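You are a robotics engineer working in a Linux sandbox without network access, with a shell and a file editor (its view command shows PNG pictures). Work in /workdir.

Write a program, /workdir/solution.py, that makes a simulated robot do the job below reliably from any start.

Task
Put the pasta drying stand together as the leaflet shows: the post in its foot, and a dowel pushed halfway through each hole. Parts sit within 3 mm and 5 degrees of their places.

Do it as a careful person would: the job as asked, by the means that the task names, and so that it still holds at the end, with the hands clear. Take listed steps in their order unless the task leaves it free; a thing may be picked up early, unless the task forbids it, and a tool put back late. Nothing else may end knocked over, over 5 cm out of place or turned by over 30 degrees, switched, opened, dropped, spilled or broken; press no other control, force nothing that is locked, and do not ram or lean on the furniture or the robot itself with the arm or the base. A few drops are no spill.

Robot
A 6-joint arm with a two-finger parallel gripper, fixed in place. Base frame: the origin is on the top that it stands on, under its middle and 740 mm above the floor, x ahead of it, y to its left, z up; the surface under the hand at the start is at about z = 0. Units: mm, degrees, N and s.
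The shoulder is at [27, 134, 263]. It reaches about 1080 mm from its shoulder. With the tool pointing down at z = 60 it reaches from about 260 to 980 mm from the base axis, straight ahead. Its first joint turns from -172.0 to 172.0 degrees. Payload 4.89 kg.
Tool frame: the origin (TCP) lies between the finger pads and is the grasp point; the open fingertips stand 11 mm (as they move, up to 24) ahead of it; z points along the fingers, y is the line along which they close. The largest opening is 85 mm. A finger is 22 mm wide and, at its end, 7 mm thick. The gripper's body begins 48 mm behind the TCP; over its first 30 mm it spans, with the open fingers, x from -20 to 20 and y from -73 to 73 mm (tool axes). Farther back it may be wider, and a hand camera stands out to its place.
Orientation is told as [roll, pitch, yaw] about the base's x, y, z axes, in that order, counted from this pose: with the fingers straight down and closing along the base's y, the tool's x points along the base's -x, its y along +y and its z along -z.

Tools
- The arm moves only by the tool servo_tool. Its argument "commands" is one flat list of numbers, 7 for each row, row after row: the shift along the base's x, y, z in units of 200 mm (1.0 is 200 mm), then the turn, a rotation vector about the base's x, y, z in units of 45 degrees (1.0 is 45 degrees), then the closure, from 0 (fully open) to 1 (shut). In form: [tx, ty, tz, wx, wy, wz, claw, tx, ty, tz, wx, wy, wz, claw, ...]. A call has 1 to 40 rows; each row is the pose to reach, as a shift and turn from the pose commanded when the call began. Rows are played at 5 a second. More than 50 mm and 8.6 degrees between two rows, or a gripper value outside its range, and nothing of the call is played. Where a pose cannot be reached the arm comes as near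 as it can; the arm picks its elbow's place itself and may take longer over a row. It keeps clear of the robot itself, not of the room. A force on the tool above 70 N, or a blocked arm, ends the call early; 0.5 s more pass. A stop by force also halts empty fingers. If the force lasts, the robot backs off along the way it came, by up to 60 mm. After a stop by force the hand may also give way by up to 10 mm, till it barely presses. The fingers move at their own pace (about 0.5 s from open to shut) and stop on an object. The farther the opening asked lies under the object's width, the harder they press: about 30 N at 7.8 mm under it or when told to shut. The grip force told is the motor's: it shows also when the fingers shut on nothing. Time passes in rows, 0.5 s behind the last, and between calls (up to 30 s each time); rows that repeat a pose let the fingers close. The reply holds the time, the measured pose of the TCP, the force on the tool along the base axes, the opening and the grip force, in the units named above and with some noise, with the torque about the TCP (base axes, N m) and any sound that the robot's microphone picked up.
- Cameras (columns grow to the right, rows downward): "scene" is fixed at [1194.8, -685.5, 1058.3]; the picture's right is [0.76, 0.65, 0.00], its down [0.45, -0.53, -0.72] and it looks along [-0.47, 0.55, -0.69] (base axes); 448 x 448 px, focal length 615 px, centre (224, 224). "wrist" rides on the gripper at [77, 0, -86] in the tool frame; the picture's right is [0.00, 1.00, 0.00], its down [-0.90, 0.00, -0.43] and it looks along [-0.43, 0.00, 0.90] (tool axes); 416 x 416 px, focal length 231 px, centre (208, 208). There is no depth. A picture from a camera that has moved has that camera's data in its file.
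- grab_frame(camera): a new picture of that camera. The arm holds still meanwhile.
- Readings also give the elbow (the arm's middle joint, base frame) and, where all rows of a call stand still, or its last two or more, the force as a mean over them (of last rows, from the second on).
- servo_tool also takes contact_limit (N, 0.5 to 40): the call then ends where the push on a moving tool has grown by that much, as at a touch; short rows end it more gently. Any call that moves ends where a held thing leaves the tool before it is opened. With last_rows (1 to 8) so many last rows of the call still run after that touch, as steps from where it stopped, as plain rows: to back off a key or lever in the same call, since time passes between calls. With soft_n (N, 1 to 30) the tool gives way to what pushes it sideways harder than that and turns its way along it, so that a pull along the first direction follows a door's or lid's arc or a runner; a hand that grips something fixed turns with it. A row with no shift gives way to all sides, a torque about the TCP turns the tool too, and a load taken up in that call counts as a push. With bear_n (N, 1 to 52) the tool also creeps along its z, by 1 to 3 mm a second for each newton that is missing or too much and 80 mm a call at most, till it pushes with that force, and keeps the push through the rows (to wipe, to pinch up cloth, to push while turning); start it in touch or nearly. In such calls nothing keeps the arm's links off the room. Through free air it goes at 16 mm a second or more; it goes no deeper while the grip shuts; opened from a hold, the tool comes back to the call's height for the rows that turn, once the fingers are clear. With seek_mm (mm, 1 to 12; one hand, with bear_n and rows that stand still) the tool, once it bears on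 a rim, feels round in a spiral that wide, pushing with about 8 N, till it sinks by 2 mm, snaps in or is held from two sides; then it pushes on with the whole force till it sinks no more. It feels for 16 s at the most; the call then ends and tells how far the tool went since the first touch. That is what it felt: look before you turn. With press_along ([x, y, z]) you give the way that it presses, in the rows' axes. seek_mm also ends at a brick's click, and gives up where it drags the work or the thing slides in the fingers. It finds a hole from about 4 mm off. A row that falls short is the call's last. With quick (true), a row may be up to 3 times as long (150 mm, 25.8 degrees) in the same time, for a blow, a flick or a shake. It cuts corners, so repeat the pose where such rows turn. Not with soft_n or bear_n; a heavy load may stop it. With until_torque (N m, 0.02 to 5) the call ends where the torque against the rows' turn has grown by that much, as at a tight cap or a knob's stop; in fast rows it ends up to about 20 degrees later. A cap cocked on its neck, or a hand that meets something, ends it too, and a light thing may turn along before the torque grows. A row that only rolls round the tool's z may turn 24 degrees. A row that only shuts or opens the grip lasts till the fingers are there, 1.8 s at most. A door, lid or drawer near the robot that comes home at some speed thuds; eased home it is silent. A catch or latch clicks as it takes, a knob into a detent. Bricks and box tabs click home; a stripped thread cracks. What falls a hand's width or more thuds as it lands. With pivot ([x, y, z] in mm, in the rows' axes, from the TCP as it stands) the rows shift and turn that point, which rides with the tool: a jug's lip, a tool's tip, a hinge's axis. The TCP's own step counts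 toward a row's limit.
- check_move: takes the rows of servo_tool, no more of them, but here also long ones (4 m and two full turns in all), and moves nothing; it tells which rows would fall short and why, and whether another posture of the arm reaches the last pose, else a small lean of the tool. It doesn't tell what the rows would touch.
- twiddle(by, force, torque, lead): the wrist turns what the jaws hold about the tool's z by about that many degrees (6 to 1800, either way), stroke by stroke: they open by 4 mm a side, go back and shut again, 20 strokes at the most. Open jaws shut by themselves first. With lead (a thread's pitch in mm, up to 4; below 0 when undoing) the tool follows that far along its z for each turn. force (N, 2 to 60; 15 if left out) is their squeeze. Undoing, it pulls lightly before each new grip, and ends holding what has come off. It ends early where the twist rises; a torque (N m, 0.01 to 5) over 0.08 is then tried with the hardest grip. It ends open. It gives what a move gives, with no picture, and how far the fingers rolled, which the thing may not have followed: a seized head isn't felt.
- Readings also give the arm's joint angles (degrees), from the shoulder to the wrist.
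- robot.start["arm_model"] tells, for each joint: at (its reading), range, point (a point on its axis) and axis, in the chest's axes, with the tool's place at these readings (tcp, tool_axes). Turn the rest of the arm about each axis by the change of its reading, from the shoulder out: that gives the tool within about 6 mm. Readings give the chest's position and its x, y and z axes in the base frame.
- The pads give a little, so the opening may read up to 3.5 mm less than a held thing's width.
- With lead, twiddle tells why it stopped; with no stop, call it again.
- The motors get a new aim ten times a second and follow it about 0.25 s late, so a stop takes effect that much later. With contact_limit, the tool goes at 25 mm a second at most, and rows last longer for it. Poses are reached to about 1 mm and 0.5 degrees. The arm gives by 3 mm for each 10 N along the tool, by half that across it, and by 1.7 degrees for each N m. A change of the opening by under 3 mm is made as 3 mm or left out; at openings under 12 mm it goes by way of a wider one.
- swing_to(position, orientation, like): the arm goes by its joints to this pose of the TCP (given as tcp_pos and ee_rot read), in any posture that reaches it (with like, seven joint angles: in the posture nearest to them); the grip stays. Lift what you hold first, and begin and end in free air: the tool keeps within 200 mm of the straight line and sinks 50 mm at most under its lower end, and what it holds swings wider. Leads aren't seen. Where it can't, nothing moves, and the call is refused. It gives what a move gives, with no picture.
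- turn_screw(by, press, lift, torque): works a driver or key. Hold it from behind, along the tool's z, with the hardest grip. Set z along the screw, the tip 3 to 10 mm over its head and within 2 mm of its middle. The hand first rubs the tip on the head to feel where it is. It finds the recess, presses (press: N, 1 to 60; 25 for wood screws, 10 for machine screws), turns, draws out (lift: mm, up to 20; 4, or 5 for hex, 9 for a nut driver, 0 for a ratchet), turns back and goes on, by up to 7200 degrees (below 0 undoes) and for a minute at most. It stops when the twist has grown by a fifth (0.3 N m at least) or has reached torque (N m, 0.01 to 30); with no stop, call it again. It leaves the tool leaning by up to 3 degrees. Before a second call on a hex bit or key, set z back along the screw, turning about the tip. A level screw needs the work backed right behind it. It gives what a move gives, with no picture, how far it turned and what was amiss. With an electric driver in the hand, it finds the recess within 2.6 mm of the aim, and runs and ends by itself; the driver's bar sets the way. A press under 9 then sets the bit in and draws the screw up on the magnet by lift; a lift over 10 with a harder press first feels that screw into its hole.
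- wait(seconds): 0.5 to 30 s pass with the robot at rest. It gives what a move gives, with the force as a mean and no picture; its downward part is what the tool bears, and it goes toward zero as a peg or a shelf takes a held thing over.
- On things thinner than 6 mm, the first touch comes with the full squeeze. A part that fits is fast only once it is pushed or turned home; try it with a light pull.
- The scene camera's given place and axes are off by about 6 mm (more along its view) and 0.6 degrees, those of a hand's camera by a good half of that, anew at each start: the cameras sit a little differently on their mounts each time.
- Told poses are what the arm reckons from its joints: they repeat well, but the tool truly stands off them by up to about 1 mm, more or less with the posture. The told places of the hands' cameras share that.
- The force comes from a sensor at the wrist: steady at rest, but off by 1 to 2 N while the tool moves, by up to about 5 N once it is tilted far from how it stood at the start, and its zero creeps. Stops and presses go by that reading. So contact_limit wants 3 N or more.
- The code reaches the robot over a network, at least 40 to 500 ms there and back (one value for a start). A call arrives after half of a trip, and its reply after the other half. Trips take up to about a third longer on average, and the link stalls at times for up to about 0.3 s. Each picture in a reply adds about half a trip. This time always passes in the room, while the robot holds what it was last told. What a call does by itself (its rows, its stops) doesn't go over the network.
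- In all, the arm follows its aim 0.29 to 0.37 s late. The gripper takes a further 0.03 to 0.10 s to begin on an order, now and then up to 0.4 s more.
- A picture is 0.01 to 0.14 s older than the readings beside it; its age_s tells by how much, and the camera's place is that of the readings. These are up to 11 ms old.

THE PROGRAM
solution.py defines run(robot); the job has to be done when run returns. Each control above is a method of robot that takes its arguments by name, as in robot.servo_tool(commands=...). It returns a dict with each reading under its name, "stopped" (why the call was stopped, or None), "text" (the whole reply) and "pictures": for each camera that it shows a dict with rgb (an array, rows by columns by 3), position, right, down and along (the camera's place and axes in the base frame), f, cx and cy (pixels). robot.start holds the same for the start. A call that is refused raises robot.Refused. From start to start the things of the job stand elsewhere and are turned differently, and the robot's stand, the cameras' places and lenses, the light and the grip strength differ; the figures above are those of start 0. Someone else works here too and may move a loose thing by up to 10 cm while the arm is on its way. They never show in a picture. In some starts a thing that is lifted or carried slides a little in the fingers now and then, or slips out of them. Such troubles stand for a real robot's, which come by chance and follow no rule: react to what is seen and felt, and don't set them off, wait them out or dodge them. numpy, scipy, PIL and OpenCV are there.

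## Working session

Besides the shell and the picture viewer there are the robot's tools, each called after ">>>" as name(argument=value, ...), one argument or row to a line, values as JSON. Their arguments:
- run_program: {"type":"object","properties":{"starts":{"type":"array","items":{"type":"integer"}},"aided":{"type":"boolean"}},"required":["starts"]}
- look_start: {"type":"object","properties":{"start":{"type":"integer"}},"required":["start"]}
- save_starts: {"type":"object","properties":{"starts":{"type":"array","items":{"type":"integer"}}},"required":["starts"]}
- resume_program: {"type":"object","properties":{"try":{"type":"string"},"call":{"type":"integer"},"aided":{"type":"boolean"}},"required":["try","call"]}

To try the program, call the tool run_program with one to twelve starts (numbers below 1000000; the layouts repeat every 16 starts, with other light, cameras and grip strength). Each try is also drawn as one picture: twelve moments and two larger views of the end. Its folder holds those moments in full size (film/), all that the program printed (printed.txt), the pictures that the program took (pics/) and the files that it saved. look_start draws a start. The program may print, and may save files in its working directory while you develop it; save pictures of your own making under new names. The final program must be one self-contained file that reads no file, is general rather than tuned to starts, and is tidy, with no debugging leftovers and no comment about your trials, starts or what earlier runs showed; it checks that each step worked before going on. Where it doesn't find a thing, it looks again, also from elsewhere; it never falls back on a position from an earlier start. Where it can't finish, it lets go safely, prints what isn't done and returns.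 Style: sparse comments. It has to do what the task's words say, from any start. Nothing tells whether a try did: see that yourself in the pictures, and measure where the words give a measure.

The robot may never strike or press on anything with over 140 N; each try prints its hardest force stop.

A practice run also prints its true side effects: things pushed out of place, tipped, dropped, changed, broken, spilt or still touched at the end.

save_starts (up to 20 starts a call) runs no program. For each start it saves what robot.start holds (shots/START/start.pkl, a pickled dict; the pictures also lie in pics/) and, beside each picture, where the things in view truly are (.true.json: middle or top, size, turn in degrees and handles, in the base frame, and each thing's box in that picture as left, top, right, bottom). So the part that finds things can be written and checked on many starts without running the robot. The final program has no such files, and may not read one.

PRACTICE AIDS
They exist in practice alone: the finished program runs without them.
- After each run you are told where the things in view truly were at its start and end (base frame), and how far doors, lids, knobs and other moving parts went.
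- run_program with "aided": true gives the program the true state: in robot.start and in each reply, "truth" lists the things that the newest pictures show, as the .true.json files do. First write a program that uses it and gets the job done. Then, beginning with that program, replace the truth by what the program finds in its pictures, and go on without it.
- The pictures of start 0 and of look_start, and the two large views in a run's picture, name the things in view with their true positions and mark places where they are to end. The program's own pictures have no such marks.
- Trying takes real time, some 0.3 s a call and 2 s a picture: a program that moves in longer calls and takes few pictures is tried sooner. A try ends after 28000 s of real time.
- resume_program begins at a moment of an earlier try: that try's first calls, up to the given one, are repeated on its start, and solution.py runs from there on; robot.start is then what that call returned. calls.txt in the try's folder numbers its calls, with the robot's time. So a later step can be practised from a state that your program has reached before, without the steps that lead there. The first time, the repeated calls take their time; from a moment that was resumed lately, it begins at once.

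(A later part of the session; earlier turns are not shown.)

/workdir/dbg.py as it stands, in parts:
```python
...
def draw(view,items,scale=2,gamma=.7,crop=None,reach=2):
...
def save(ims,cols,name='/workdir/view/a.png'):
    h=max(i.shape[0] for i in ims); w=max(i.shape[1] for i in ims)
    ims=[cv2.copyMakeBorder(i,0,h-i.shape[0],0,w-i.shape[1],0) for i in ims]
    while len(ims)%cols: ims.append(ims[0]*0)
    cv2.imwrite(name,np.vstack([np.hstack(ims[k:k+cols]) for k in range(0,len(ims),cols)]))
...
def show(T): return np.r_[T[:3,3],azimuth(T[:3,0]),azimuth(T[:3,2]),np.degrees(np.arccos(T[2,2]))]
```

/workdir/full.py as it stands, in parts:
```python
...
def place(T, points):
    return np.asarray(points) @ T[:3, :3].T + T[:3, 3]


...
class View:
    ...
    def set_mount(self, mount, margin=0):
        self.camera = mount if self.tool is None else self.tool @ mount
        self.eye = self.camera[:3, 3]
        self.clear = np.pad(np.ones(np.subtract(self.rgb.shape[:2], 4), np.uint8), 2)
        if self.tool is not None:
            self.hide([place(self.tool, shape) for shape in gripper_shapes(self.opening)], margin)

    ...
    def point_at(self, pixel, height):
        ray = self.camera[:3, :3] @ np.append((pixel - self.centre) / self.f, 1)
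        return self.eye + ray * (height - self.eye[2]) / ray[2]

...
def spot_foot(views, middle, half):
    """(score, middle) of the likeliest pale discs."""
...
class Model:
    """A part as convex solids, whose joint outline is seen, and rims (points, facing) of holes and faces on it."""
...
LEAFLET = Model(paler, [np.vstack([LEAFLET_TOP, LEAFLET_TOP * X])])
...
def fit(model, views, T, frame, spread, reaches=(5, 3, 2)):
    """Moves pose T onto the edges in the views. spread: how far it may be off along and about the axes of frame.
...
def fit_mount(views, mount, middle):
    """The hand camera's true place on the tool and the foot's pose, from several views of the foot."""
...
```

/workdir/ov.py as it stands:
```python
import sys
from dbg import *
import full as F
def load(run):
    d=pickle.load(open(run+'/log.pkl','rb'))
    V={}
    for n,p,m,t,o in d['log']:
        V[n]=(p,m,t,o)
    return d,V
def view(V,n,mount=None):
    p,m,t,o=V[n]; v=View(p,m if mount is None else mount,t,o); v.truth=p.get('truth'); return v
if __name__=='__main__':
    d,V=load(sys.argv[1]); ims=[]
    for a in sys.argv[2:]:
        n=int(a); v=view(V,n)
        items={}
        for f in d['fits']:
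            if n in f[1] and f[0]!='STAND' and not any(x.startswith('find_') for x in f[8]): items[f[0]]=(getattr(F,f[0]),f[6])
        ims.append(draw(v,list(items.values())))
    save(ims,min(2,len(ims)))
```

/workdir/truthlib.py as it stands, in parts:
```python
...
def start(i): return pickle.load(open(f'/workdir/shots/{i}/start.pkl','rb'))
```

```bash
cd /workdir && grep -A7 "> centre_dowel" runs/031_start120/out.txt | grep -v "fit\|check\|measure" | sed -n 1,75p | cut -c1-130; echo; grep -A7 "> centre_dowel \[0" runs/031_start131/out.txt | grep -v "fit\|check\|measure" | head -16 | cut -c1-130
```

```text
  > centre_dowel [1] #344 746s
    #345 [  67.  -584.   432.8] F [ 0.1 -1.  -0.6] w 0.0 T [0.11, 0.05, -0.04]
    #346 [  77.7 -694.3  210. ] F [ 0.5 -0.6 -0.1] w 0.0 T [0.1, 0.08, 0.02]
    #347 [  74.5 -688.4  170.7] F [ 0.3 -0.9  0.1] w 0.0 T [0.14, 0.1, -0.02]
    #348 [  70.6 -680.7  170.7] F [ 0.2 -0.1 -0.8] w 0.0 T [0.02, 0.03, 0.0]
    #349 [  78.5 -694.7  209.8] F [-0.  -0.5  0.7] w 0.0 T [0.11, 0.04, -0.02]
  > centre_dowel [2] #349 754s
    #350 [  78.4 -694.7  209.8] F [ 0.  -0.6  0.7] w 0.0 T [0.1, 0.0, -0.03]
    #351 [ 139.5 -638.   234.7] F [ 0.  -0.9 -0.1] w 0.0 T [0.16, 0.0, -0.04]
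    #352 [ 132.9 -634.5  193.9] F [-0.2 -0.6 -0.2] w 0.0 T [0.08, -0.05, 0.0]
    #353 [ 126.6 -630.2  194.6] F [ 0.6 -0.8 -0.3] w 0.0 T [0.18, 0.11, -0.03]
    #354 [ 139.1 -638.   233.8] F [-0.1 -0.4 -0.2] w 0.0 T [0.09, -0.04, -0.06]
  > centre_dowel [3] #354 762s
    > shift_dowel [3, np.float64(-4.0)] #354 762s
      > grip_in_place [24.0] #354 763s
        #355 [ 139.1 -638.   233.7] F [-0.1 -0.4 -0.3] w 23.9 T [0.08, -0.03, -0.05]
        #356 [ 135.1 -558.2  260.9] F [-0.3 -1.1 -0.8] w 23.9 T [0.18, -0.04, -0.08]
        #357 [ 117.9 -557.   214.2] F [ 0.1 -0.4 -0.3] w 23.9 T [0.07, 0.05, -0.05]
        #358 [ 117.8 -557.   214.2] F [ 0.1 -0.2 -0.2] w 9.5 T [0.05, 0.03, -0.06]
      > push [0, np.float64(131.5), np.float64(126.0)] #358 769s
--
  > centre_dowel [4] #364 780s
    #365 [ 144.3 -557.7  269.8] F [-0.3 -1.  -0.5] w 0.0 T [0.16, -0.01, -0.08]
    #366 [ 148.3 -478.3  281.9] F [-0.6  0.1 -0.7] w 0.0 T [0.01, -0.06, -0.02]
    #367 [ 142.4 -481.   242.5] F [-0.2 -0.5  0.5] w 0.0 T [0.12, -0.05, -0.03]
    #368 [ 133.  -484.9  242.7] F [ 0.1  0.1 -0.5] w 0.0 T [-0.02, 0.01, -0.02]
    #369 [ 147.8 -477.7  281.7] F [ 0.2 -0.6 -0.6] w 0.0 T [0.13, 0.03, -0.06]
  > centre_dowel [5] #369 790s
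    #370 [ 147.8 -477.6  281.6] F [ 0.2 -0.6 -0.7] w 0.0 T [0.08, 0.06, -0.06]
    #371 [  38.5 -667.   325.6] F [ 0.8 -0.3  0.1] w 0.0 T [0.05, 0.13, 0.03]
    #372 [ -78.9 -702.9  299.8] F [ 0.9 -1.4  0.5] w 0.0 T [0.19, 0.11, 0.05]
    #373 [ -78.3 -687.   263.3] F [ 0.5 -0.7  0.6] w 0.0 T [0.06, 0.11, 0.05]
    #374 [ -72.1 -677.6  263. ] F [ 0.5 -1.5  0.6] w 0.0 T [0.18, 0.05, 0.01]
    #375 [ -79.3 -703.4  300.6] F [ 0.6 -0.4  0.6] w 0.0 T [0.01, 0.09, 0.02]
--
  > centre_dowel [3] #381 812s
    #382 [  67.  -583.1  432.2] F [-0.1 -1.1 -1. ] w 0.0 T [0.2, 0.05, -0.08]
    #383 [ 166.3 -558.6  258.2] F [ 0.  -0.7 -0.1] w 0.0 T [0.11, -0.01, -0.04]
    #384 [ 159.1 -558.6  218.3] F [-0.4 -0.9 -0.5] w 0.0 T [0.15, -0.08, -0.05]
    #385 [ 149.  -558.6  219.3] F [ 1.  -0.5 -0.4] w 0.0 T [0.09, 0.08, -0.02]
    #386 [ 166.2 -559.1  258.3] F [ 0.1 -0.   0.2] w 0.0 T [0.03, -0.01, -0.04]
  > centre_dowel [5] #386 825s
    #387 [ 166.2 -559.1  258.3] F [ 0.  -0.   0.2] w 0.0 T [0.03, -0.02, -0.03]
    #388 [  91.3 -415.5  305.9] F [ 0.3 -0.4  0. ] w 0.0 T [0.1, 0.04, -0.05]
    #389 [  87.4 -421.4  266.8] F [ 0.1 -1.2 -0.2] w 0.0 T [0.22, -0.03, -0.03]
    #390 [  83.3 -429.9  266.1] F [ 0.6 -0.5 -0.7] w 0.0 T [0.1, 0.1, -0.04]
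    #391 [  91.  -416.2  305.9] F [-0.  -0.5 -1. ] w 0.0 T [0.09, 0.0, -0.03]
--
  > centre_dowel [3] #397 849s
    #398 [  64.7 -553.6  434.5] F [-0.1 -0.3 -0.9] w 0.0 T [0.06, -0.01, -0.05]
    #399 [ 147.7 -563.3  287.7] F [ 0.2  0.1 -0.8] w 0.0 T [0.0, 0.04, -0.02]
    #400 [ 166.  -558.   258.3] F [-0.2 -0.7 -0.5] w 0.0 T [0.12, -0.03, -0.04]
    #401 [ 159.1 -558.5  218.4] F [ 0.6 -0.7 -0.7] w 0.0 T [0.1, 0.09, -0.04]
    #402 [ 149.6 -558.2  218.2] F [ 0.6 -0.9 -0.3] w 0.0 T [0.17, 0.03, -0.04]
    #403 [ 166.2 -557.6  258.6] F [ 0.1 -0.8 -0.7] w 0.0 T [0.17, 0.01, -0.04]
--
  > centre_dowel [3] #408 872s
    #409 [  65.6 -552.1  434.5] F [-0.1 -0.5 -1. ] w 0.0 T [0.13, -0.03, -0.02]
    #410 [ 145.9 -564.3  290.2] F [-0.3 -0.3 -0.9] w 0.0 T [0.07, -0.03, -0.05]
    #411 [ 165.7 -559.2  257.9] F [ 0.1 -0.5 -0.3] w 0.0 T [0.1, 0.0, -0.02]
    #412 [ 158.6 -558.9  218.8] F [ 0.  -0.8 -0.6] w 0.0 T [0.12, 0.01, -0.04]
    #413 [ 149.1 -558.2  217.9] F [ 0.4 -0.4 -0.5] w 0.0 T [0.07, 0.01, -0.03]
    #414 [ 165.6 -558.1  258.2] F [ 0.3 -0.8 -0.6] w 0.0 T [0.16, 0.02, -0.06]
--
  > centre_dowel [3] #419 894s
    #420 [  65.1 -553.   434.3] F [-0.2 -0.6 -0.6] w 0.0 T [0.12, -0.03, -0.05]
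    #421 [ 146.3 -564.7  290.5] F [ 0.7 -0.1 -0.7] w 0.0 T [0.03, 0.11, 0.0]
    #422 [ 165.9 -560.3  258.7] F [ 0.2 -0.9 -0.7] w 0.0 T [0.15, 0.01, -0.03]
    #423 [ 158.5 -559.7  218.9] F [-0.1 -0.4 -0.1] w 0.0 T [0.04, 0.0, -0.02]
    #424 [ 149.3 -558.4  218.5] F [ 0.5 -0.1 -0.5] w 0.0 T [0.01, 0.03, -0.02]
    #425 [ 165.7 -559.3  257.8] F [ 0.  -0.3 -0.6] w 0.0 T [0.07, -0.03, -0.04]
--
  > centre_dowel [3] #430 914s
    #431 [  64.3 -553.7  434.6] F [-0.  -0.7 -0.3] w 0.0 T [0.11, -0.03, -0.03]
    #432 [ 148.2 -564.6  288. ] F [ 0.5 -0.2  0. ] w 0.0 T [0.06, 0.04, -0.02]

  > centre_dowel [0] #307 698s
    #308 [ 543.3 -581.4  444.4] F [-0.1  0.7  0.1] w 0.0 T [-0.09, -0.01, -0.01]
    #309 [ 655.1 -468.6  185.7] F [0.6 0.5 0.4] w 0.0 T [-0.06, 0.07, -0.01]
    #310 [ 649.4 -473.6  146.9] F [0.6 0.3 0.2] w 0.0 T [-0.07, 0.04, -0.01]
    #311 [ 642.1 -480.7  146.9] F [ 0.9  1.  -0. ] w 0.0 T [-0.04, 0.11, -0.03]
    #312 [ 654.6 -467.8  185.4] F [ 0.1  0.8 -0.2] w 0.0 T [-0.03, 0.01, -0.02]
  > centre_dowel [3] #312 709s
    #313 [ 654.5 -467.9  185.4] F [ 0.1  0.6 -0.4] w 0.0 T [-0.09, 0.03, -0.02]
--
  > centre_dowel [0] #328 740s
    #329 [ 536.9 -579.8  444.8] F [0.7 0.3 0.1] w 0.0 T [-0.08, 0.1, -0.01]
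    #330 [ 655.1 -468.9  185.5] F [0.7 0.5 0.5] w 0.0 T [-0.07, 0.08, -0.02]
    #331 [ 649.9 -474.5  146.4] F [0.4 0.7 0.4] w 0.0 T [-0.06, 0.01, 0.0]
    #332 [ 642.8 -481.3  146.5] F [1.  1.  0.3] w 0.0 T [-0.08, 0.09, -0.01]
    #333 [ 654.6 -469.1  186.5] F [ 0.3  0.4 -0.2] w 0.0 T [-0.07, 0.01, -0.02]
--
```

```bash
cd /workdir && grep -v "^ *#[0-9]* \[" runs/031_start129/out.txt | head -50 | cut -c1-200; grep -v "^ *#[0-9]* \[" runs/031_start120/out.txt | sed -n 8,46p | cut -c1-260;  grep -v "^ *#[0-9]* \[" runs/031_start131/out.txt | head -24 | cut -c1-200
```

```text
> survey [] #0 0s
  > find_layout [] #0 0s
    > rise [] #1 1s
    find_leaflet [4, 6] [ 494.7 -677.7    0. ]
    > look_round [] #6 8s
    find_leaflet [4, 6, 9, 11, 13, 15] [ 374.1 -565.4    0.1]ERR [2.4 2.3 0.8] yaw 13
    find_post [4, 6, 9, 11, 13, 15] [ 530.4 -225.9  125.5]ERR [  5.4  11.1 -17.5] 
  > make_room [] #15 36s
  > calibrate [] #15 36s
    = {}
> seat_post [] #31 59s
  > take_post [] #31 59s
    > locate_post [] #31 59s
      find_post [34] [ 530.4 -232.7  125.5]ERR [  5.4   4.3 -17.5] 
    > plan_post [] #34 65s
      = [-2.3 -5.1 25.7] z [ 0.3  0.6 -0.7] [ 0.1  0.7 -0.7] aside False
    fit POST [37] share 0.31 moved [-4.9  0.1  0. ] [0.  0.  3.3] ERR [  0.6   3.2 -17.5] yaw 17.8/8.0 true 35.0 tilt 0.0 true 0
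    !! the post is not where it was
  !! the post is not where it was
> let_go [] #37 72s
  > release [74.1] #37 72s
> seat_post [] #39 76s
  > take_post [] #39 76s
    > locate_post [] #39 76s
      find_post [42] [ 523.  -230.9  125.5]ERR [ -2.    6.1 -17.5] 
    > plan_post [] #42 81s
      = [-4.4  3.5 25.7] z [ 0.6 -0.4 -0.7] [ 0.7  0.2 -0.7] aside False
    fit POST [45] share 0.34 moved [  1.4 -10.4   0. ] [-0.  0. -1.] ERR [  7.6   1.9 -17.5] yaw 57.7/107.1 true 35.0 tilt 0.0 true 0
    !! the post is not where it was
  !! the post is not where it was
> let_go [] #45 89s
  > release [74.1] #45 89s
> seat_post [] #47 92s
  > take_post [] #47 92s
    > locate_post [] #47 92s
      find_post [50] none
      > look_round [] #50 98s
      find_post [53, 55, 57, 59] [ 526.8 -234.   125.5]ERR [  1.8   3.  -17.5] 
      find_post [62] [ 506.5 -226.2  125.6]ERR [-18.5  10.8 -17.4] 
    > plan_post [] #62 125s
      = [-0.7 -5.6 25.7] z [ 0.1  0.7 -0.7] [ 0.7  0.2 -0.7] aside False
    fit POST [66] share 0.05 moved [0.4 3.7 0. ] [0.  0.  5.2] ERR [-15.   12.2 -17.4] yaw -57.4/156.0 true 35.0 tilt 0.0 true 0
    !! the post is not where it was
  !! the post is not where it was
> let_go [] #66 139s
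  > release [74.1] #66 139s
> seat_post [] #68 142s
  > take_post [] #68 142s
    > locate_post [] #68 142s
      find_post [71] [ 535.5 -229.3  125.5]ERR [ 10.5   7.7 -17.5] 
  > make_room [] #14 33s
  > calibrate [] #14 33s
    = {}
> seat_post [] #28 52s
  > take_post [] #28 52s
    > locate_post [] #28 52s
      find_post [31] [ 265.7 -344.2   17. ]ERR [-1.3 -0.2  0. ] yaw
    > plan_post [] #31 59s
      = [ -6.8   3.  -21.6] z [ 0.8 -0.4 -0.4] [ 0.1 -0.4 -0.9] aside False
    fit POST [34] share 0.13 moved [ 1.3 -5.7 -0. ] [4.3 0.  3.7] ERR [ 24.1 -87.1   0. ] yaw -167.3/102.9 true 20.0 tilt 89.9 true 90
    !! the post is not where it was
  !! the post is not where it was
> let_go [] #34 67s
  > release [60.1] #34 67s
> seat_post [] #36 69s
  > take_post [] #36 69s
    > locate_post [] #36 69s
      find_post [39] [ 244.2 -255.4   17. ]ERR [-2.8 -0.4  0. ] yaw
    > plan_post [] #39 74s
      = [ -3.8 -15.5  18.6] z [0.2 1.  0.1] [-0.4 -0.  -0.9] aside False
    fit POST [43] share 0.72 moved [ 0.8 -2.6 -0. ] [-11.1   0.   -1.2] ERR [-0.6  1.3  0. ] yaw 19.7/109.6 true 20.0 tilt 89.9 true 90
    fit POST [39, 43] share 0.77 moved [-0.   0.3 -0.6] [-0.  -0.1  0. ] ERR [-0.6  0.7 -0.3] yaw 19.7/109.7 true 20.0 tilt 89.9 true 90
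    > take [34.0] #43 85s
      #44 STOP None ['tcp_pos: [254.1, -235.9, 73.0]', 'ft_force: [0.4, -0.1, 0.2]', 'grip_width: 46.1', 'joint angles: [-66.9, 9.5, 0.0, 148.2, 151.5, 101.4, -175.5]', 'out of reach, approached as far as the arm can: row 2 (row 2: joint 6 at its end (1 is at 
      #45 STOP None ['tcp_pos: [252.1, -234.6, 54.2]', 'ft_force: [-0.2, -0.1, -0.1]', 'grip_width: 46.1', 'joint angles: [-67.3, 13.8, 0.0, 149.4, 157.5, 101.3, -175.3]', 'out of reach, approached as far as the arm can: row 5 (row 5: joint 6 at its end (1 is 
      !! the fingers met something
    !! the fingers met something
  !! the fingers met something
> let_go [] #45 87s
  > release [60.1] #45 87s
> seat_post [] #47 89s
  > take_post [] #47 89s
    > locate_post [] #47 89s
      find_post [50] [ 246.3 -254.6   17. ]ERR [-0.7  0.4  0. ] yaw
    > plan_post [] #50 96s
      = [-3.3 -7.3 19.3] z [0.4 0.9 0.1] [-0.   0.1 -1. ] aside False
    fit POST [54] share 0.86 moved [ 0.4  0.3 -0. ] [-0.3  0.   0.2] ERR [-1.1  0.7  0. ] yaw 19.8/109.8 true 20.0 tilt 90.0 true 90
    fit POST [50, 54] share 0.79 moved [-0.  -0.3 -0.2] [-0.3  0.2  0.4] ERR [-1.   0.5  0.3] yaw 19.5/109.7 true 20.0 tilt 90.4 true 90
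    > take [34.0] #54 105s
> survey [] #0 0s
  > find_layout [] #0 0s
    > rise [] #1 1s
    find_leaflet [4, 6] none
    > look_round [] #6 9s
    find_leaflet [4, 6, 9, 11, 13, 15] none
    find_post [4, 6, 9, 11, 13, 15] [439.2 -30.8  16.9]ERR [-0.8  0.2 -0.1] yaw
    !! the leaflet or the post was not found
  !! the leaflet or the post was not found
> let_go [] #15 36s
> survey [] #15 36s
  > find_layout [] #15 36s
    > rise [] #16 39s
    find_leaflet [20, 22] none
    > look_round [] #22 48s
    find_leaflet [20, 22, 25, 27, 29, 31] none
    find_post [20, 22, 25, 27, 29, 31] [441.1 -28.8  17. ]ERR [1.1 2.2 0. ] yaw -1
    !! the leaflet or the post was not found
  !! the leaflet or the post was not found
> let_go [] #31 66s
> survey [] #31 66s
  > find_layout [] #31 66s
    > rise [] #32 71s
    find_leaflet [36, 38] none
```

```bash
cd /workdir && grep "#44 STOP" runs/031_start120/out.txt | cut -c200-700; python - <<'E'
import pickle
s=pickle.load(open('/workdir/shots/0/start.pkl','rb')); print(s['arm_model']['range'])
E
cat > t_lf.py <<'E'
from ov import *
d,V=load(sys.argv[1]); ns=list(map(int,sys.argv[2:]))
for f in d['fits']:
    if f[0]=='LEAFLET' and f[1]==ns: print(show(f[2]),show(f[6]),f[7])
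vs=[view(V,n) for n in ns]
t=[x for v in vs for x in v.truth if x['name']=='leaflet'][0]; print(t['centre'],t['yaw'])
fs=[f for f in d['fits'] if f[0]=='LEAFLET' and f[1]==ns]; best=max(fs,key=lambda f:f[7])
save([draw(v,[(LEAFLET,best[6])],scale=1.2) for v in vs],3)
E
python t_lf.py runs/031_start131 4 6 9 11 13 15
```

```text
ar as the arm can: row 2 (row 2: joint 6 at its end (1 is at the shoulder); short by 8.0 mm and 2.0 degrees)']
[[-170.0, 170.0], [-95.0, 112.0], [0.0, 0.0], [2.0, 164.0], [-66.0, 273.0], [-170.0, 170.0], [-175.0, 175.0]]
[ 441.11 -639.47    0.    138.      0.      0.  ] [ 433.45 -644.2     0.16  137.58   57.82    0.32] 0.45
[ -38.89 -494.47    0.    138.      0.      0.  ] [ -11.91 -520.02    0.    135.19  136.3     0.  ] 0.2
[   6.11 -539.47    0.    135.      0.      0.  ] [  18.68 -550.45    0.    134.98  -45.01    0.01] 0.2
[ 476.11 -689.47    0.    132.      0.      0.  ] [ 480.9  -680.78   -0.03  137.42   71.47    0.15] 0.49693251533742333
[ 391.11 -604.47    0.    141.      0.      0.  ] [ 392.25 -599.22   -0.05  137.48   74.4     0.16] 0.4948665297741273Traceback (most recent call last):
  File "/workdir/t_lf.py", line 6, in <module>
    t=[x for v in vs for x in v.truth if x['name']=='leaflet'][0]; print(t['centre'],t['yaw'])
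      ~~~~~~~~~~~~~~~~~~~~~~~~~~~~~~~~~~~~~~~~~~~~~~~~~~~~~~~~^^^
IndexError: list index out of range
```

View /workdir/view/a.png

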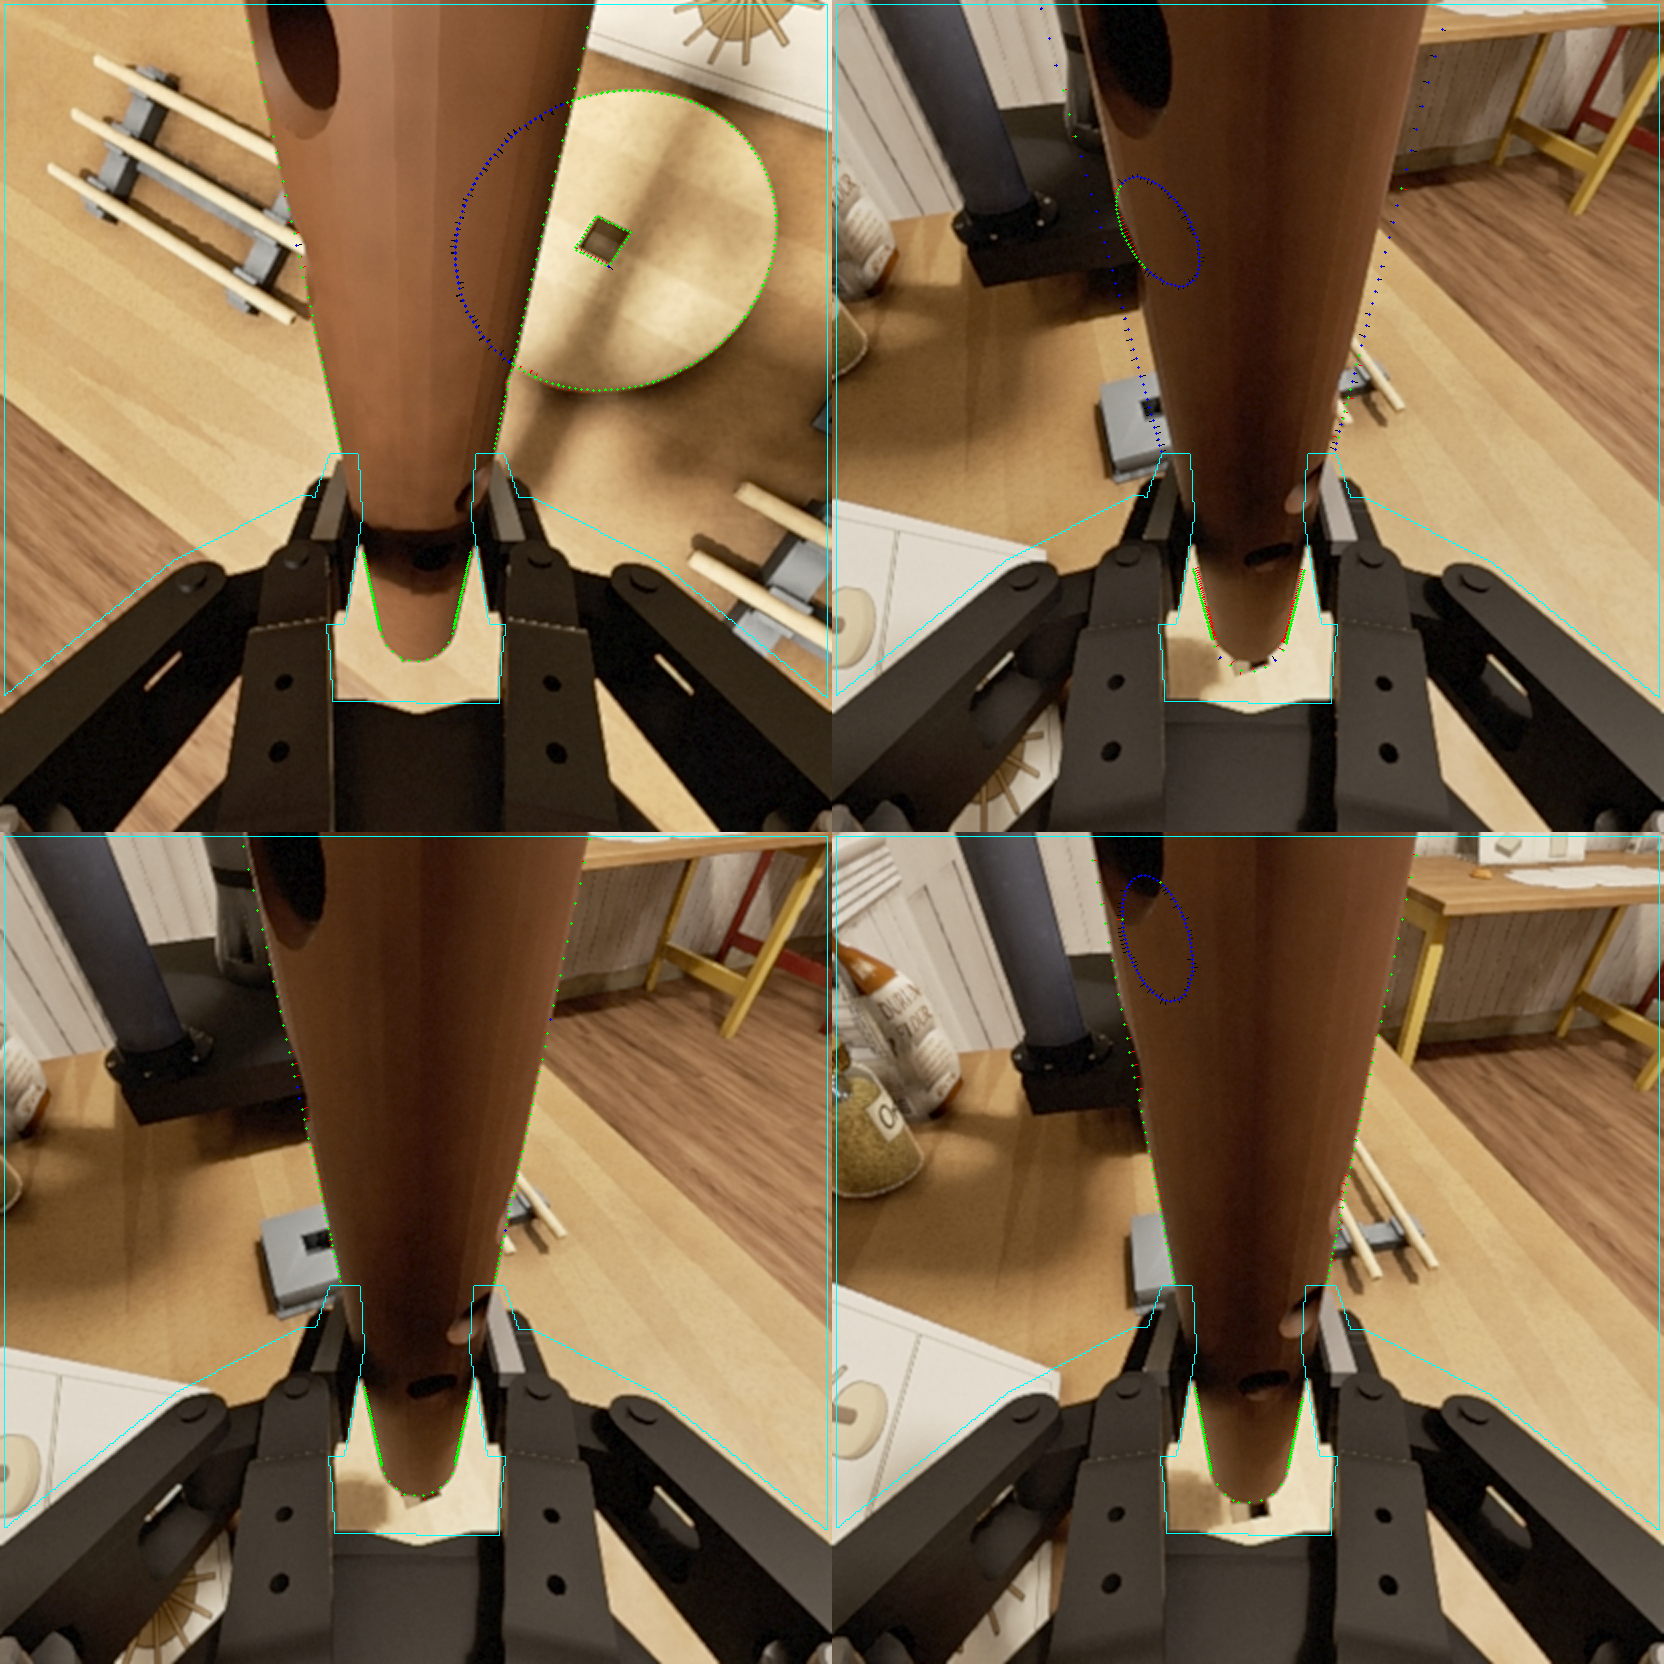

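```bash
cd /workdir && sed -i '/^t=\[x for/d; s/scale=1.2/scale=1/' t_lf.py && python t_lf.py runs/031_start131 4 6 9 11 13 15 >/dev/null; grep find_leaflet runs/031_start131/out.txt | cut -c1-150
```

```text
    find_leaflet [4, 6] none
    find_leaflet [4, 6, 9, 11, 13, 15] none
    find_leaflet [20, 22] none
    find_leaflet [20, 22, 25, 27, 29, 31] none
    find_leaflet [36, 38] none
    find_leaflet [36, 38, 41, 43, 45, 47] [ 433.5 -638.3    0.1]ERR [-1.5  3.6  0.9] yaw
```

View /workdir/view/a.png

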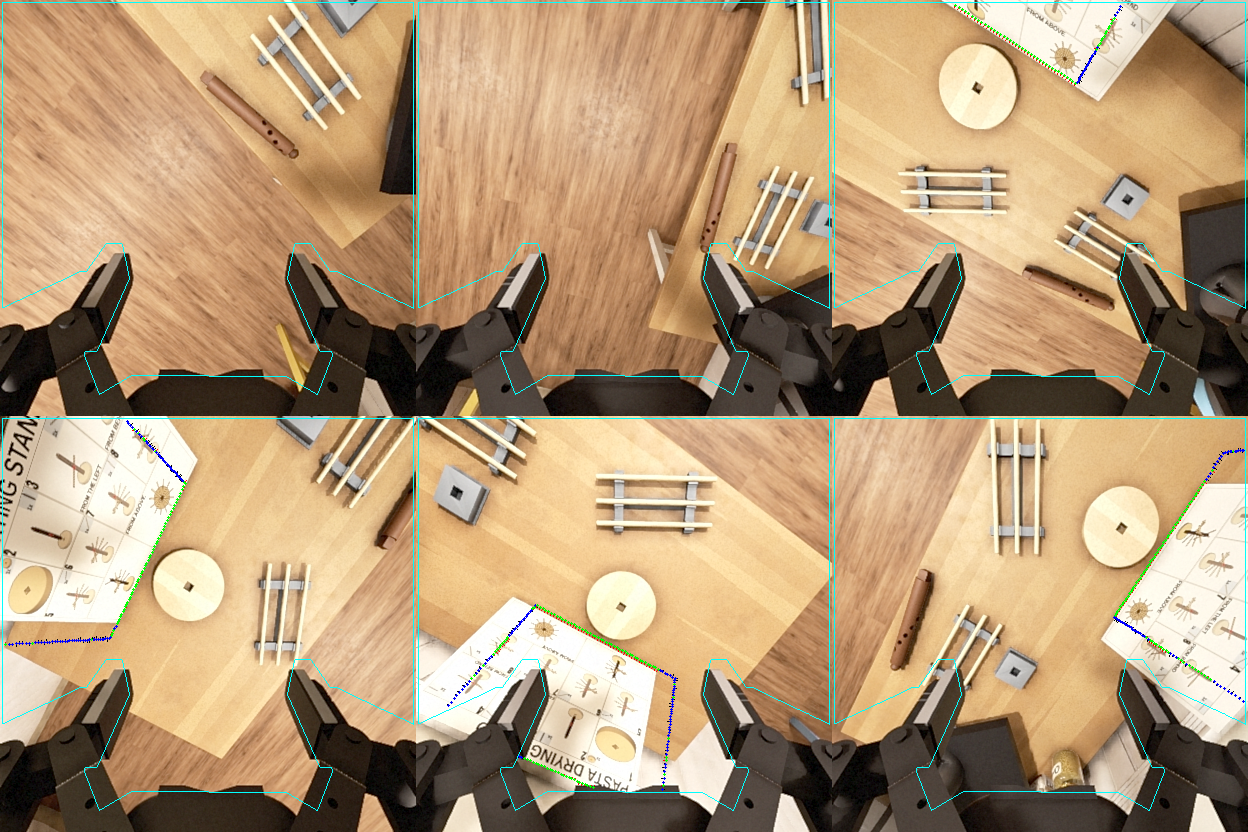

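```bash
cd /workdir && cat > t_lf2.py <<'E'
from ov import *
import glob
M=Model(paler,LEAFLET.solids,ends_count=False)
for run in sorted(sum([glob.glob('/workdir/runs/%s*'%a) for a in sys.argv[1:]],[])):
    try: d,V=load(run)
    except Exception: continue
    sets=[]
    for f in d['fits']:
        if f[0]=='LEAFLET' and f[1] not in sets: sets.append(f[1])
    for ns in sets:
        vs=[view(V,n) for n in ns]
        if len(ns)>2:
            mid=spot_foot(vs,vs[2].point_at(vs[2].centre,0),700)[0][1]
            mount,_,_=fit_mount(vs,V[ns[0]][1],mid)
        else: mount=V[ns[0]][1]
        for v in vs: v.set_mount(mount,14)
        tr=[x for n in sorted(V) if n>=ns[0] for x in V[n][0].get('truth') or [] if x['name']=='leaflet']
        if not tr: continue
        out=[]
        for f in d['fits']:
            if f[0]=='LEAFLET' and f[1]==ns:
                T,s=fit(M,vs,f[2],f[3],f[4],f[5]); e=np.linalg.norm(place(T,(0,96,133))-tr[0]['centre'])
                out.append((s,e,f[7]))
        print(run[14:],len(ns),' '.join('%.2f(%.2f)/%d'%(s,o,e) for s,e,o in sorted(out)[::-1]))
E
python t_lf2.py 025 027 028 029 030 031
```

```text
025_start71 2 0.99(0.99)/2 0.24(0.24)/629 0.20(0.20)/534 0.18(0.18)/353 0.09(0.09)/249
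025_start71 6 0.72(0.72)/2 0.27(0.27)/668 0.25(0.25)/359 0.25(0.24)/596 0.23(0.23)/513
025_start73 2 0.35(0.35)/800 0.34(0.34)/570 0.09(0.09)/905 0.00(0.00)/431 0.00(0.00)/383
025_start73 6 0.83(0.83)/2 0.55(0.55)/61 0.53(0.53)/60 0.34(0.32)/151 0.29(0.24)/143
025_start78 2 0.61(0.61)/8 0.56(0.56)/68 0.49(0.49)/354 0.38(0.38)/375 0.30(0.30)/407
025_start78 6 0.78(0.78)/6 0.49(0.50)/61 0.32(0.33)/613 0.23(0.24)/164 0.22(0.22)/135
025_start78 2 0.50(0.49)/9 0.45(0.41)/162 0.35(0.35)/58 0.34(0.34)/66 0.27(0.27)/130
025_start78 2 0.57(0.48)/8 0.35(0.35)/183 0.30(0.30)/68 0.28(0.28)/58 0.16(0.16)/153
025_start78 6 0.88(0.88)/2 0.55(0.55)/66 0.50(0.49)/74 0.32(0.32)/152 0.23(0.25)/131
025_start82 2 0.52(0.52)/732 0.38(0.34)/736 0.29(0.29)/747 0.20(0.20)/343 0.20(0.20)/454
025_start82 6 0.85(0.85)/0 0.52(0.52)/60 0.48(0.48)/68 0.35(0.35)/134 0.25(0.25)/80
027_start80 2 0.97(0.97)/12 0.71(0.71)/471 0.66(0.66)/30 0.62(0.62)/376 0.38(0.38)/116
027_start80 6 0.87(0.87)/3 0.74(0.74)/113 0.47(0.49)/529 0.42(0.38)/593 0.38(0.38)/404
027_start87 2 1.00(1.00)/8 0.14(0.14)/517 0.13(0.13)/440 0.08(0.08)/464 0.00(0.00)/56
027_start87 6 0.79(0.79)/3 0.56(0.57)/59 0.51(0.48)/590 0.51(0.50)/496 0.49(0.48)/81
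027_start90 2 0.78(0.78)/6 0.55(0.55)/11 0.48(0.48)/59 0.25(0.22)/282 0.15(0.15)/336
027_start90 6 0.80(0.79)/9 0.60(0.61)/59 0.25(0.25)/452 0.24(0.24)/113 0.15(0.15)/142
027_start90 6 0.90(0.90)/3 0.61(0.61)/65 0.46(0.46)/127 0.34(0.31)/441 0.14(0.13)/148
027_start90 6 0.85(0.84)/1 0.58(0.51)/144 0.50(0.52)/122 0.34(0.34)/234 0.30(0.32)/193
027_start98 2 0.48(0.40)/151 0.46(0.46)/47 0.45(0.38)/133 0.25(0.25)/801 0.20(0.20)/787
027_start98 6 0.82(0.82)/2 0.52(0.20)/459 0.50(0.50)/63 0.35(0.30)/257 0.23(0.23)/796
028_start80 2 0.96(0.96)/13 0.70(0.70)/471 0.66(0.66)/38 0.60(0.60)/378 0.42(0.42)/116
028_start80 6 0.92(0.92)/3 0.72(0.72)/113 0.55(0.53)/524 0.46(0.45)/466 0.41(0.43)/580
028_start87 2 1.00(1.00)/8 0.74(0.74)/49 0.10(0.10)/447 0.09(0.09)/505 0.00(0.00)/222
028_start87 6 0.79(0.79)/3 0.58(0.60)/493 0.57(0.56)/59 0.48(0.47)/591 0.48(0.47)/82
028_start90 2 0.74(0.74)/6 0.55(0.55)/11 0.28(0.28)/281 0.25(0.25)/519 0.13(0.13)/332
028_start90 6 0.82(0.84)/9 0.63(0.61)/60 0.24(0.25)/113 0.24(0.23)/452 0.16(0.15)/142
028_start90 6 0.86(0.86)/18 0.57(0.57)/75 0.40(0.40)/112 0.30(0.31)/432 0.16(0.16)/149
028_start90 6 0.88(0.87)/0 0.58(0.58)/65 0.54(0.54)/97 0.36(0.35)/427 0.22(0.20)/128
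028_start98 2 0.53(0.48)/153 0.46(0.41)/134 0.34(0.34)/48 0.24(0.24)/801 0.22(0.22)/787
028_start98 6 0.82(0.82)/3 0.50(0.20)/461 0.49(0.49)/62 0.44(0.44)/60 0.29(0.29)/180
029_start103 2 0.56(0.56)/749 0.40(0.20)/813 0.38(0.20)/415 0.29(0.29)/936 0.16(0.16)/885
029_start103 6 0.83(0.83)/3 0.63(0.63)/60 0.47(0.43)/515 0.46(0.47)/482 0.41(0.40)/595
029_start106 2 0.88(0.88)/5 0.40(0.40)/13 0.25(0.25)/515 0.13(0.13)/313 0.12(0.12)/281
029_start106 6 0.89(0.88)/4 0.60(0.61)/66 0.44(0.20)/529 0.26(0.26)/104 0.22(0.23)/448
029_start106 6 0.79(0.79)/7 0.53(0.53)/93 0.39(0.39)/140 0.29(0.29)/439 0.27(0.26)/111
029_start106 6 0.90(0.90)/2 0.59(0.59)/103 0.47(0.47)/70 0.45(0.45)/116 0.35(0.34)/463
029_start110 2 0.65(0.65)/4 0.62(0.62)/70 0.38(0.38)/385 0.38(0.38)/398 0.32(0.32)/531
029_start110 6 0.70(0.70)/4 0.42(0.41)/63 0.39(0.39)/542 0.35(0.34)/480 0.17(0.17)/150
029_start110 6 0.96(0.96)/2 0.58(0.58)/78 0.52(0.52)/68 0.40(0.33)/158 0.31(0.23)/132
029_start114 2 0.53(0.53)/62 0.50(0.50)/758 0.46(0.46)/146 0.36(0.35)/125 0.26(0.26)/783
029_start114 6 0.81(0.81)/0 0.49(0.48)/64 0.46(0.47)/64 0.37(0.37)/152 0.26(0.27)/790
030_start119 2 0.86(0.20)/339 0.57(0.20)/415 0.39(0.39)/628 0.19(0.19)/766 0.17(0.17)/796
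030_start119 6 0.82(0.82)/2 0.59(0.59)/60 0.49(0.20)/525 0.44(0.20)/480 0.39(0.20)/597
030_start120 2 0.23(0.20)/268 0.23(0.20)/399 0.18(0.17)/107 0.11(0.11)/180 0.11(0.11)/219
030_start120 6 0.76(0.76)/3 0.32(0.31)/261 0.30(0.30)/200 0.24(0.24)/178 0.13(0.13)/148
030_start122 2 0.76(0.76)/2 0.64(0.64)/68 0.59(0.20)/327 0.37(0.20)/509 0.28(0.28)/96
030_start122 6 0.93(0.93)/3 0.65(0.65)/66 0.38(0.20)/511 0.37(0.20)/448 0.28(0.25)/102
030_start122 6 0.96(0.96)/1 0.44(0.45)/132 0.40(0.40)/117 0.32(0.20)/447 0.18(0.17)/156
030_start130 2 0.65(0.20)/1198 0.63(0.20)/829 0.35(0.20)/778 0.00(0.00)/1076 0.00(0.00)/1022
030_start130 6 0.83(0.84)/1 0.51(0.51)/58 0.50(0.20)/69 0.28(0.28)/131 0.18(0.19)/104
031_start120 2 0.24(0.20)/207 0.22(0.20)/268 0.22(0.20)/267 0.17(0.17)/796 0.12(0.12)/189
031_start120 6 0.75(0.75)/2 0.63(0.63)/108 0.33(0.32)/193 0.30(0.28)/251 0.17(0.18)/207
031_start129 2 0.63(0.61)/163 0.25(0.25)/529 0.20(0.20)/278 0.14(0.14)/440 0.12(0.12)/479
031_start129 6 0.73(0.73)/3 0.50(0.50)/59 0.21(0.20)/544 0.20(0.20)/394 0.19(0.19)/461
031_start131 2 0.50(0.50)/593 0.42(0.42)/679 0.41(0.41)/704 0.29(0.29)/514 0.00(0.00)/464
031_start131 6 0.89(0.45)/2 0.49(0.50)/60 0.48(0.49)/61 0.45(0.20)/467 0.42(0.20)/430
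031_start131 2 0.74(0.20)/6 0.56(0.20)/63 0.48(0.20)/131 0.16(0.15)/304 0.07(0.10)/253
031_start131 6 0.92(0.20)/3 0.57(0.20)/108 0.52(0.20)/62 0.50(0.20)/61 0.45(0.20)/534
031_start131 2 0.75(0.20)/7 0.56(0.20)/63 0.53(0.20)/130 0.14(0.14)/307 0.12(0.12)/253
031_start131 6 0.88(0.88)/4 0.61(0.61)/59 0.59(0.59)/108 0.43(0.37)/286 0.25(0.25)/205
031_start132 2 0.53(0.54)/152 0.33(0.20)/50 0.25(0.20)/793 0.24(0.20)/804 0.20(0.20)/791
031_start132 6 0.89(0.89)/2 0.54(0.54)/62 0.24(0.25)/135 0.21(0.20)/802 0.14(0.14)/109
```

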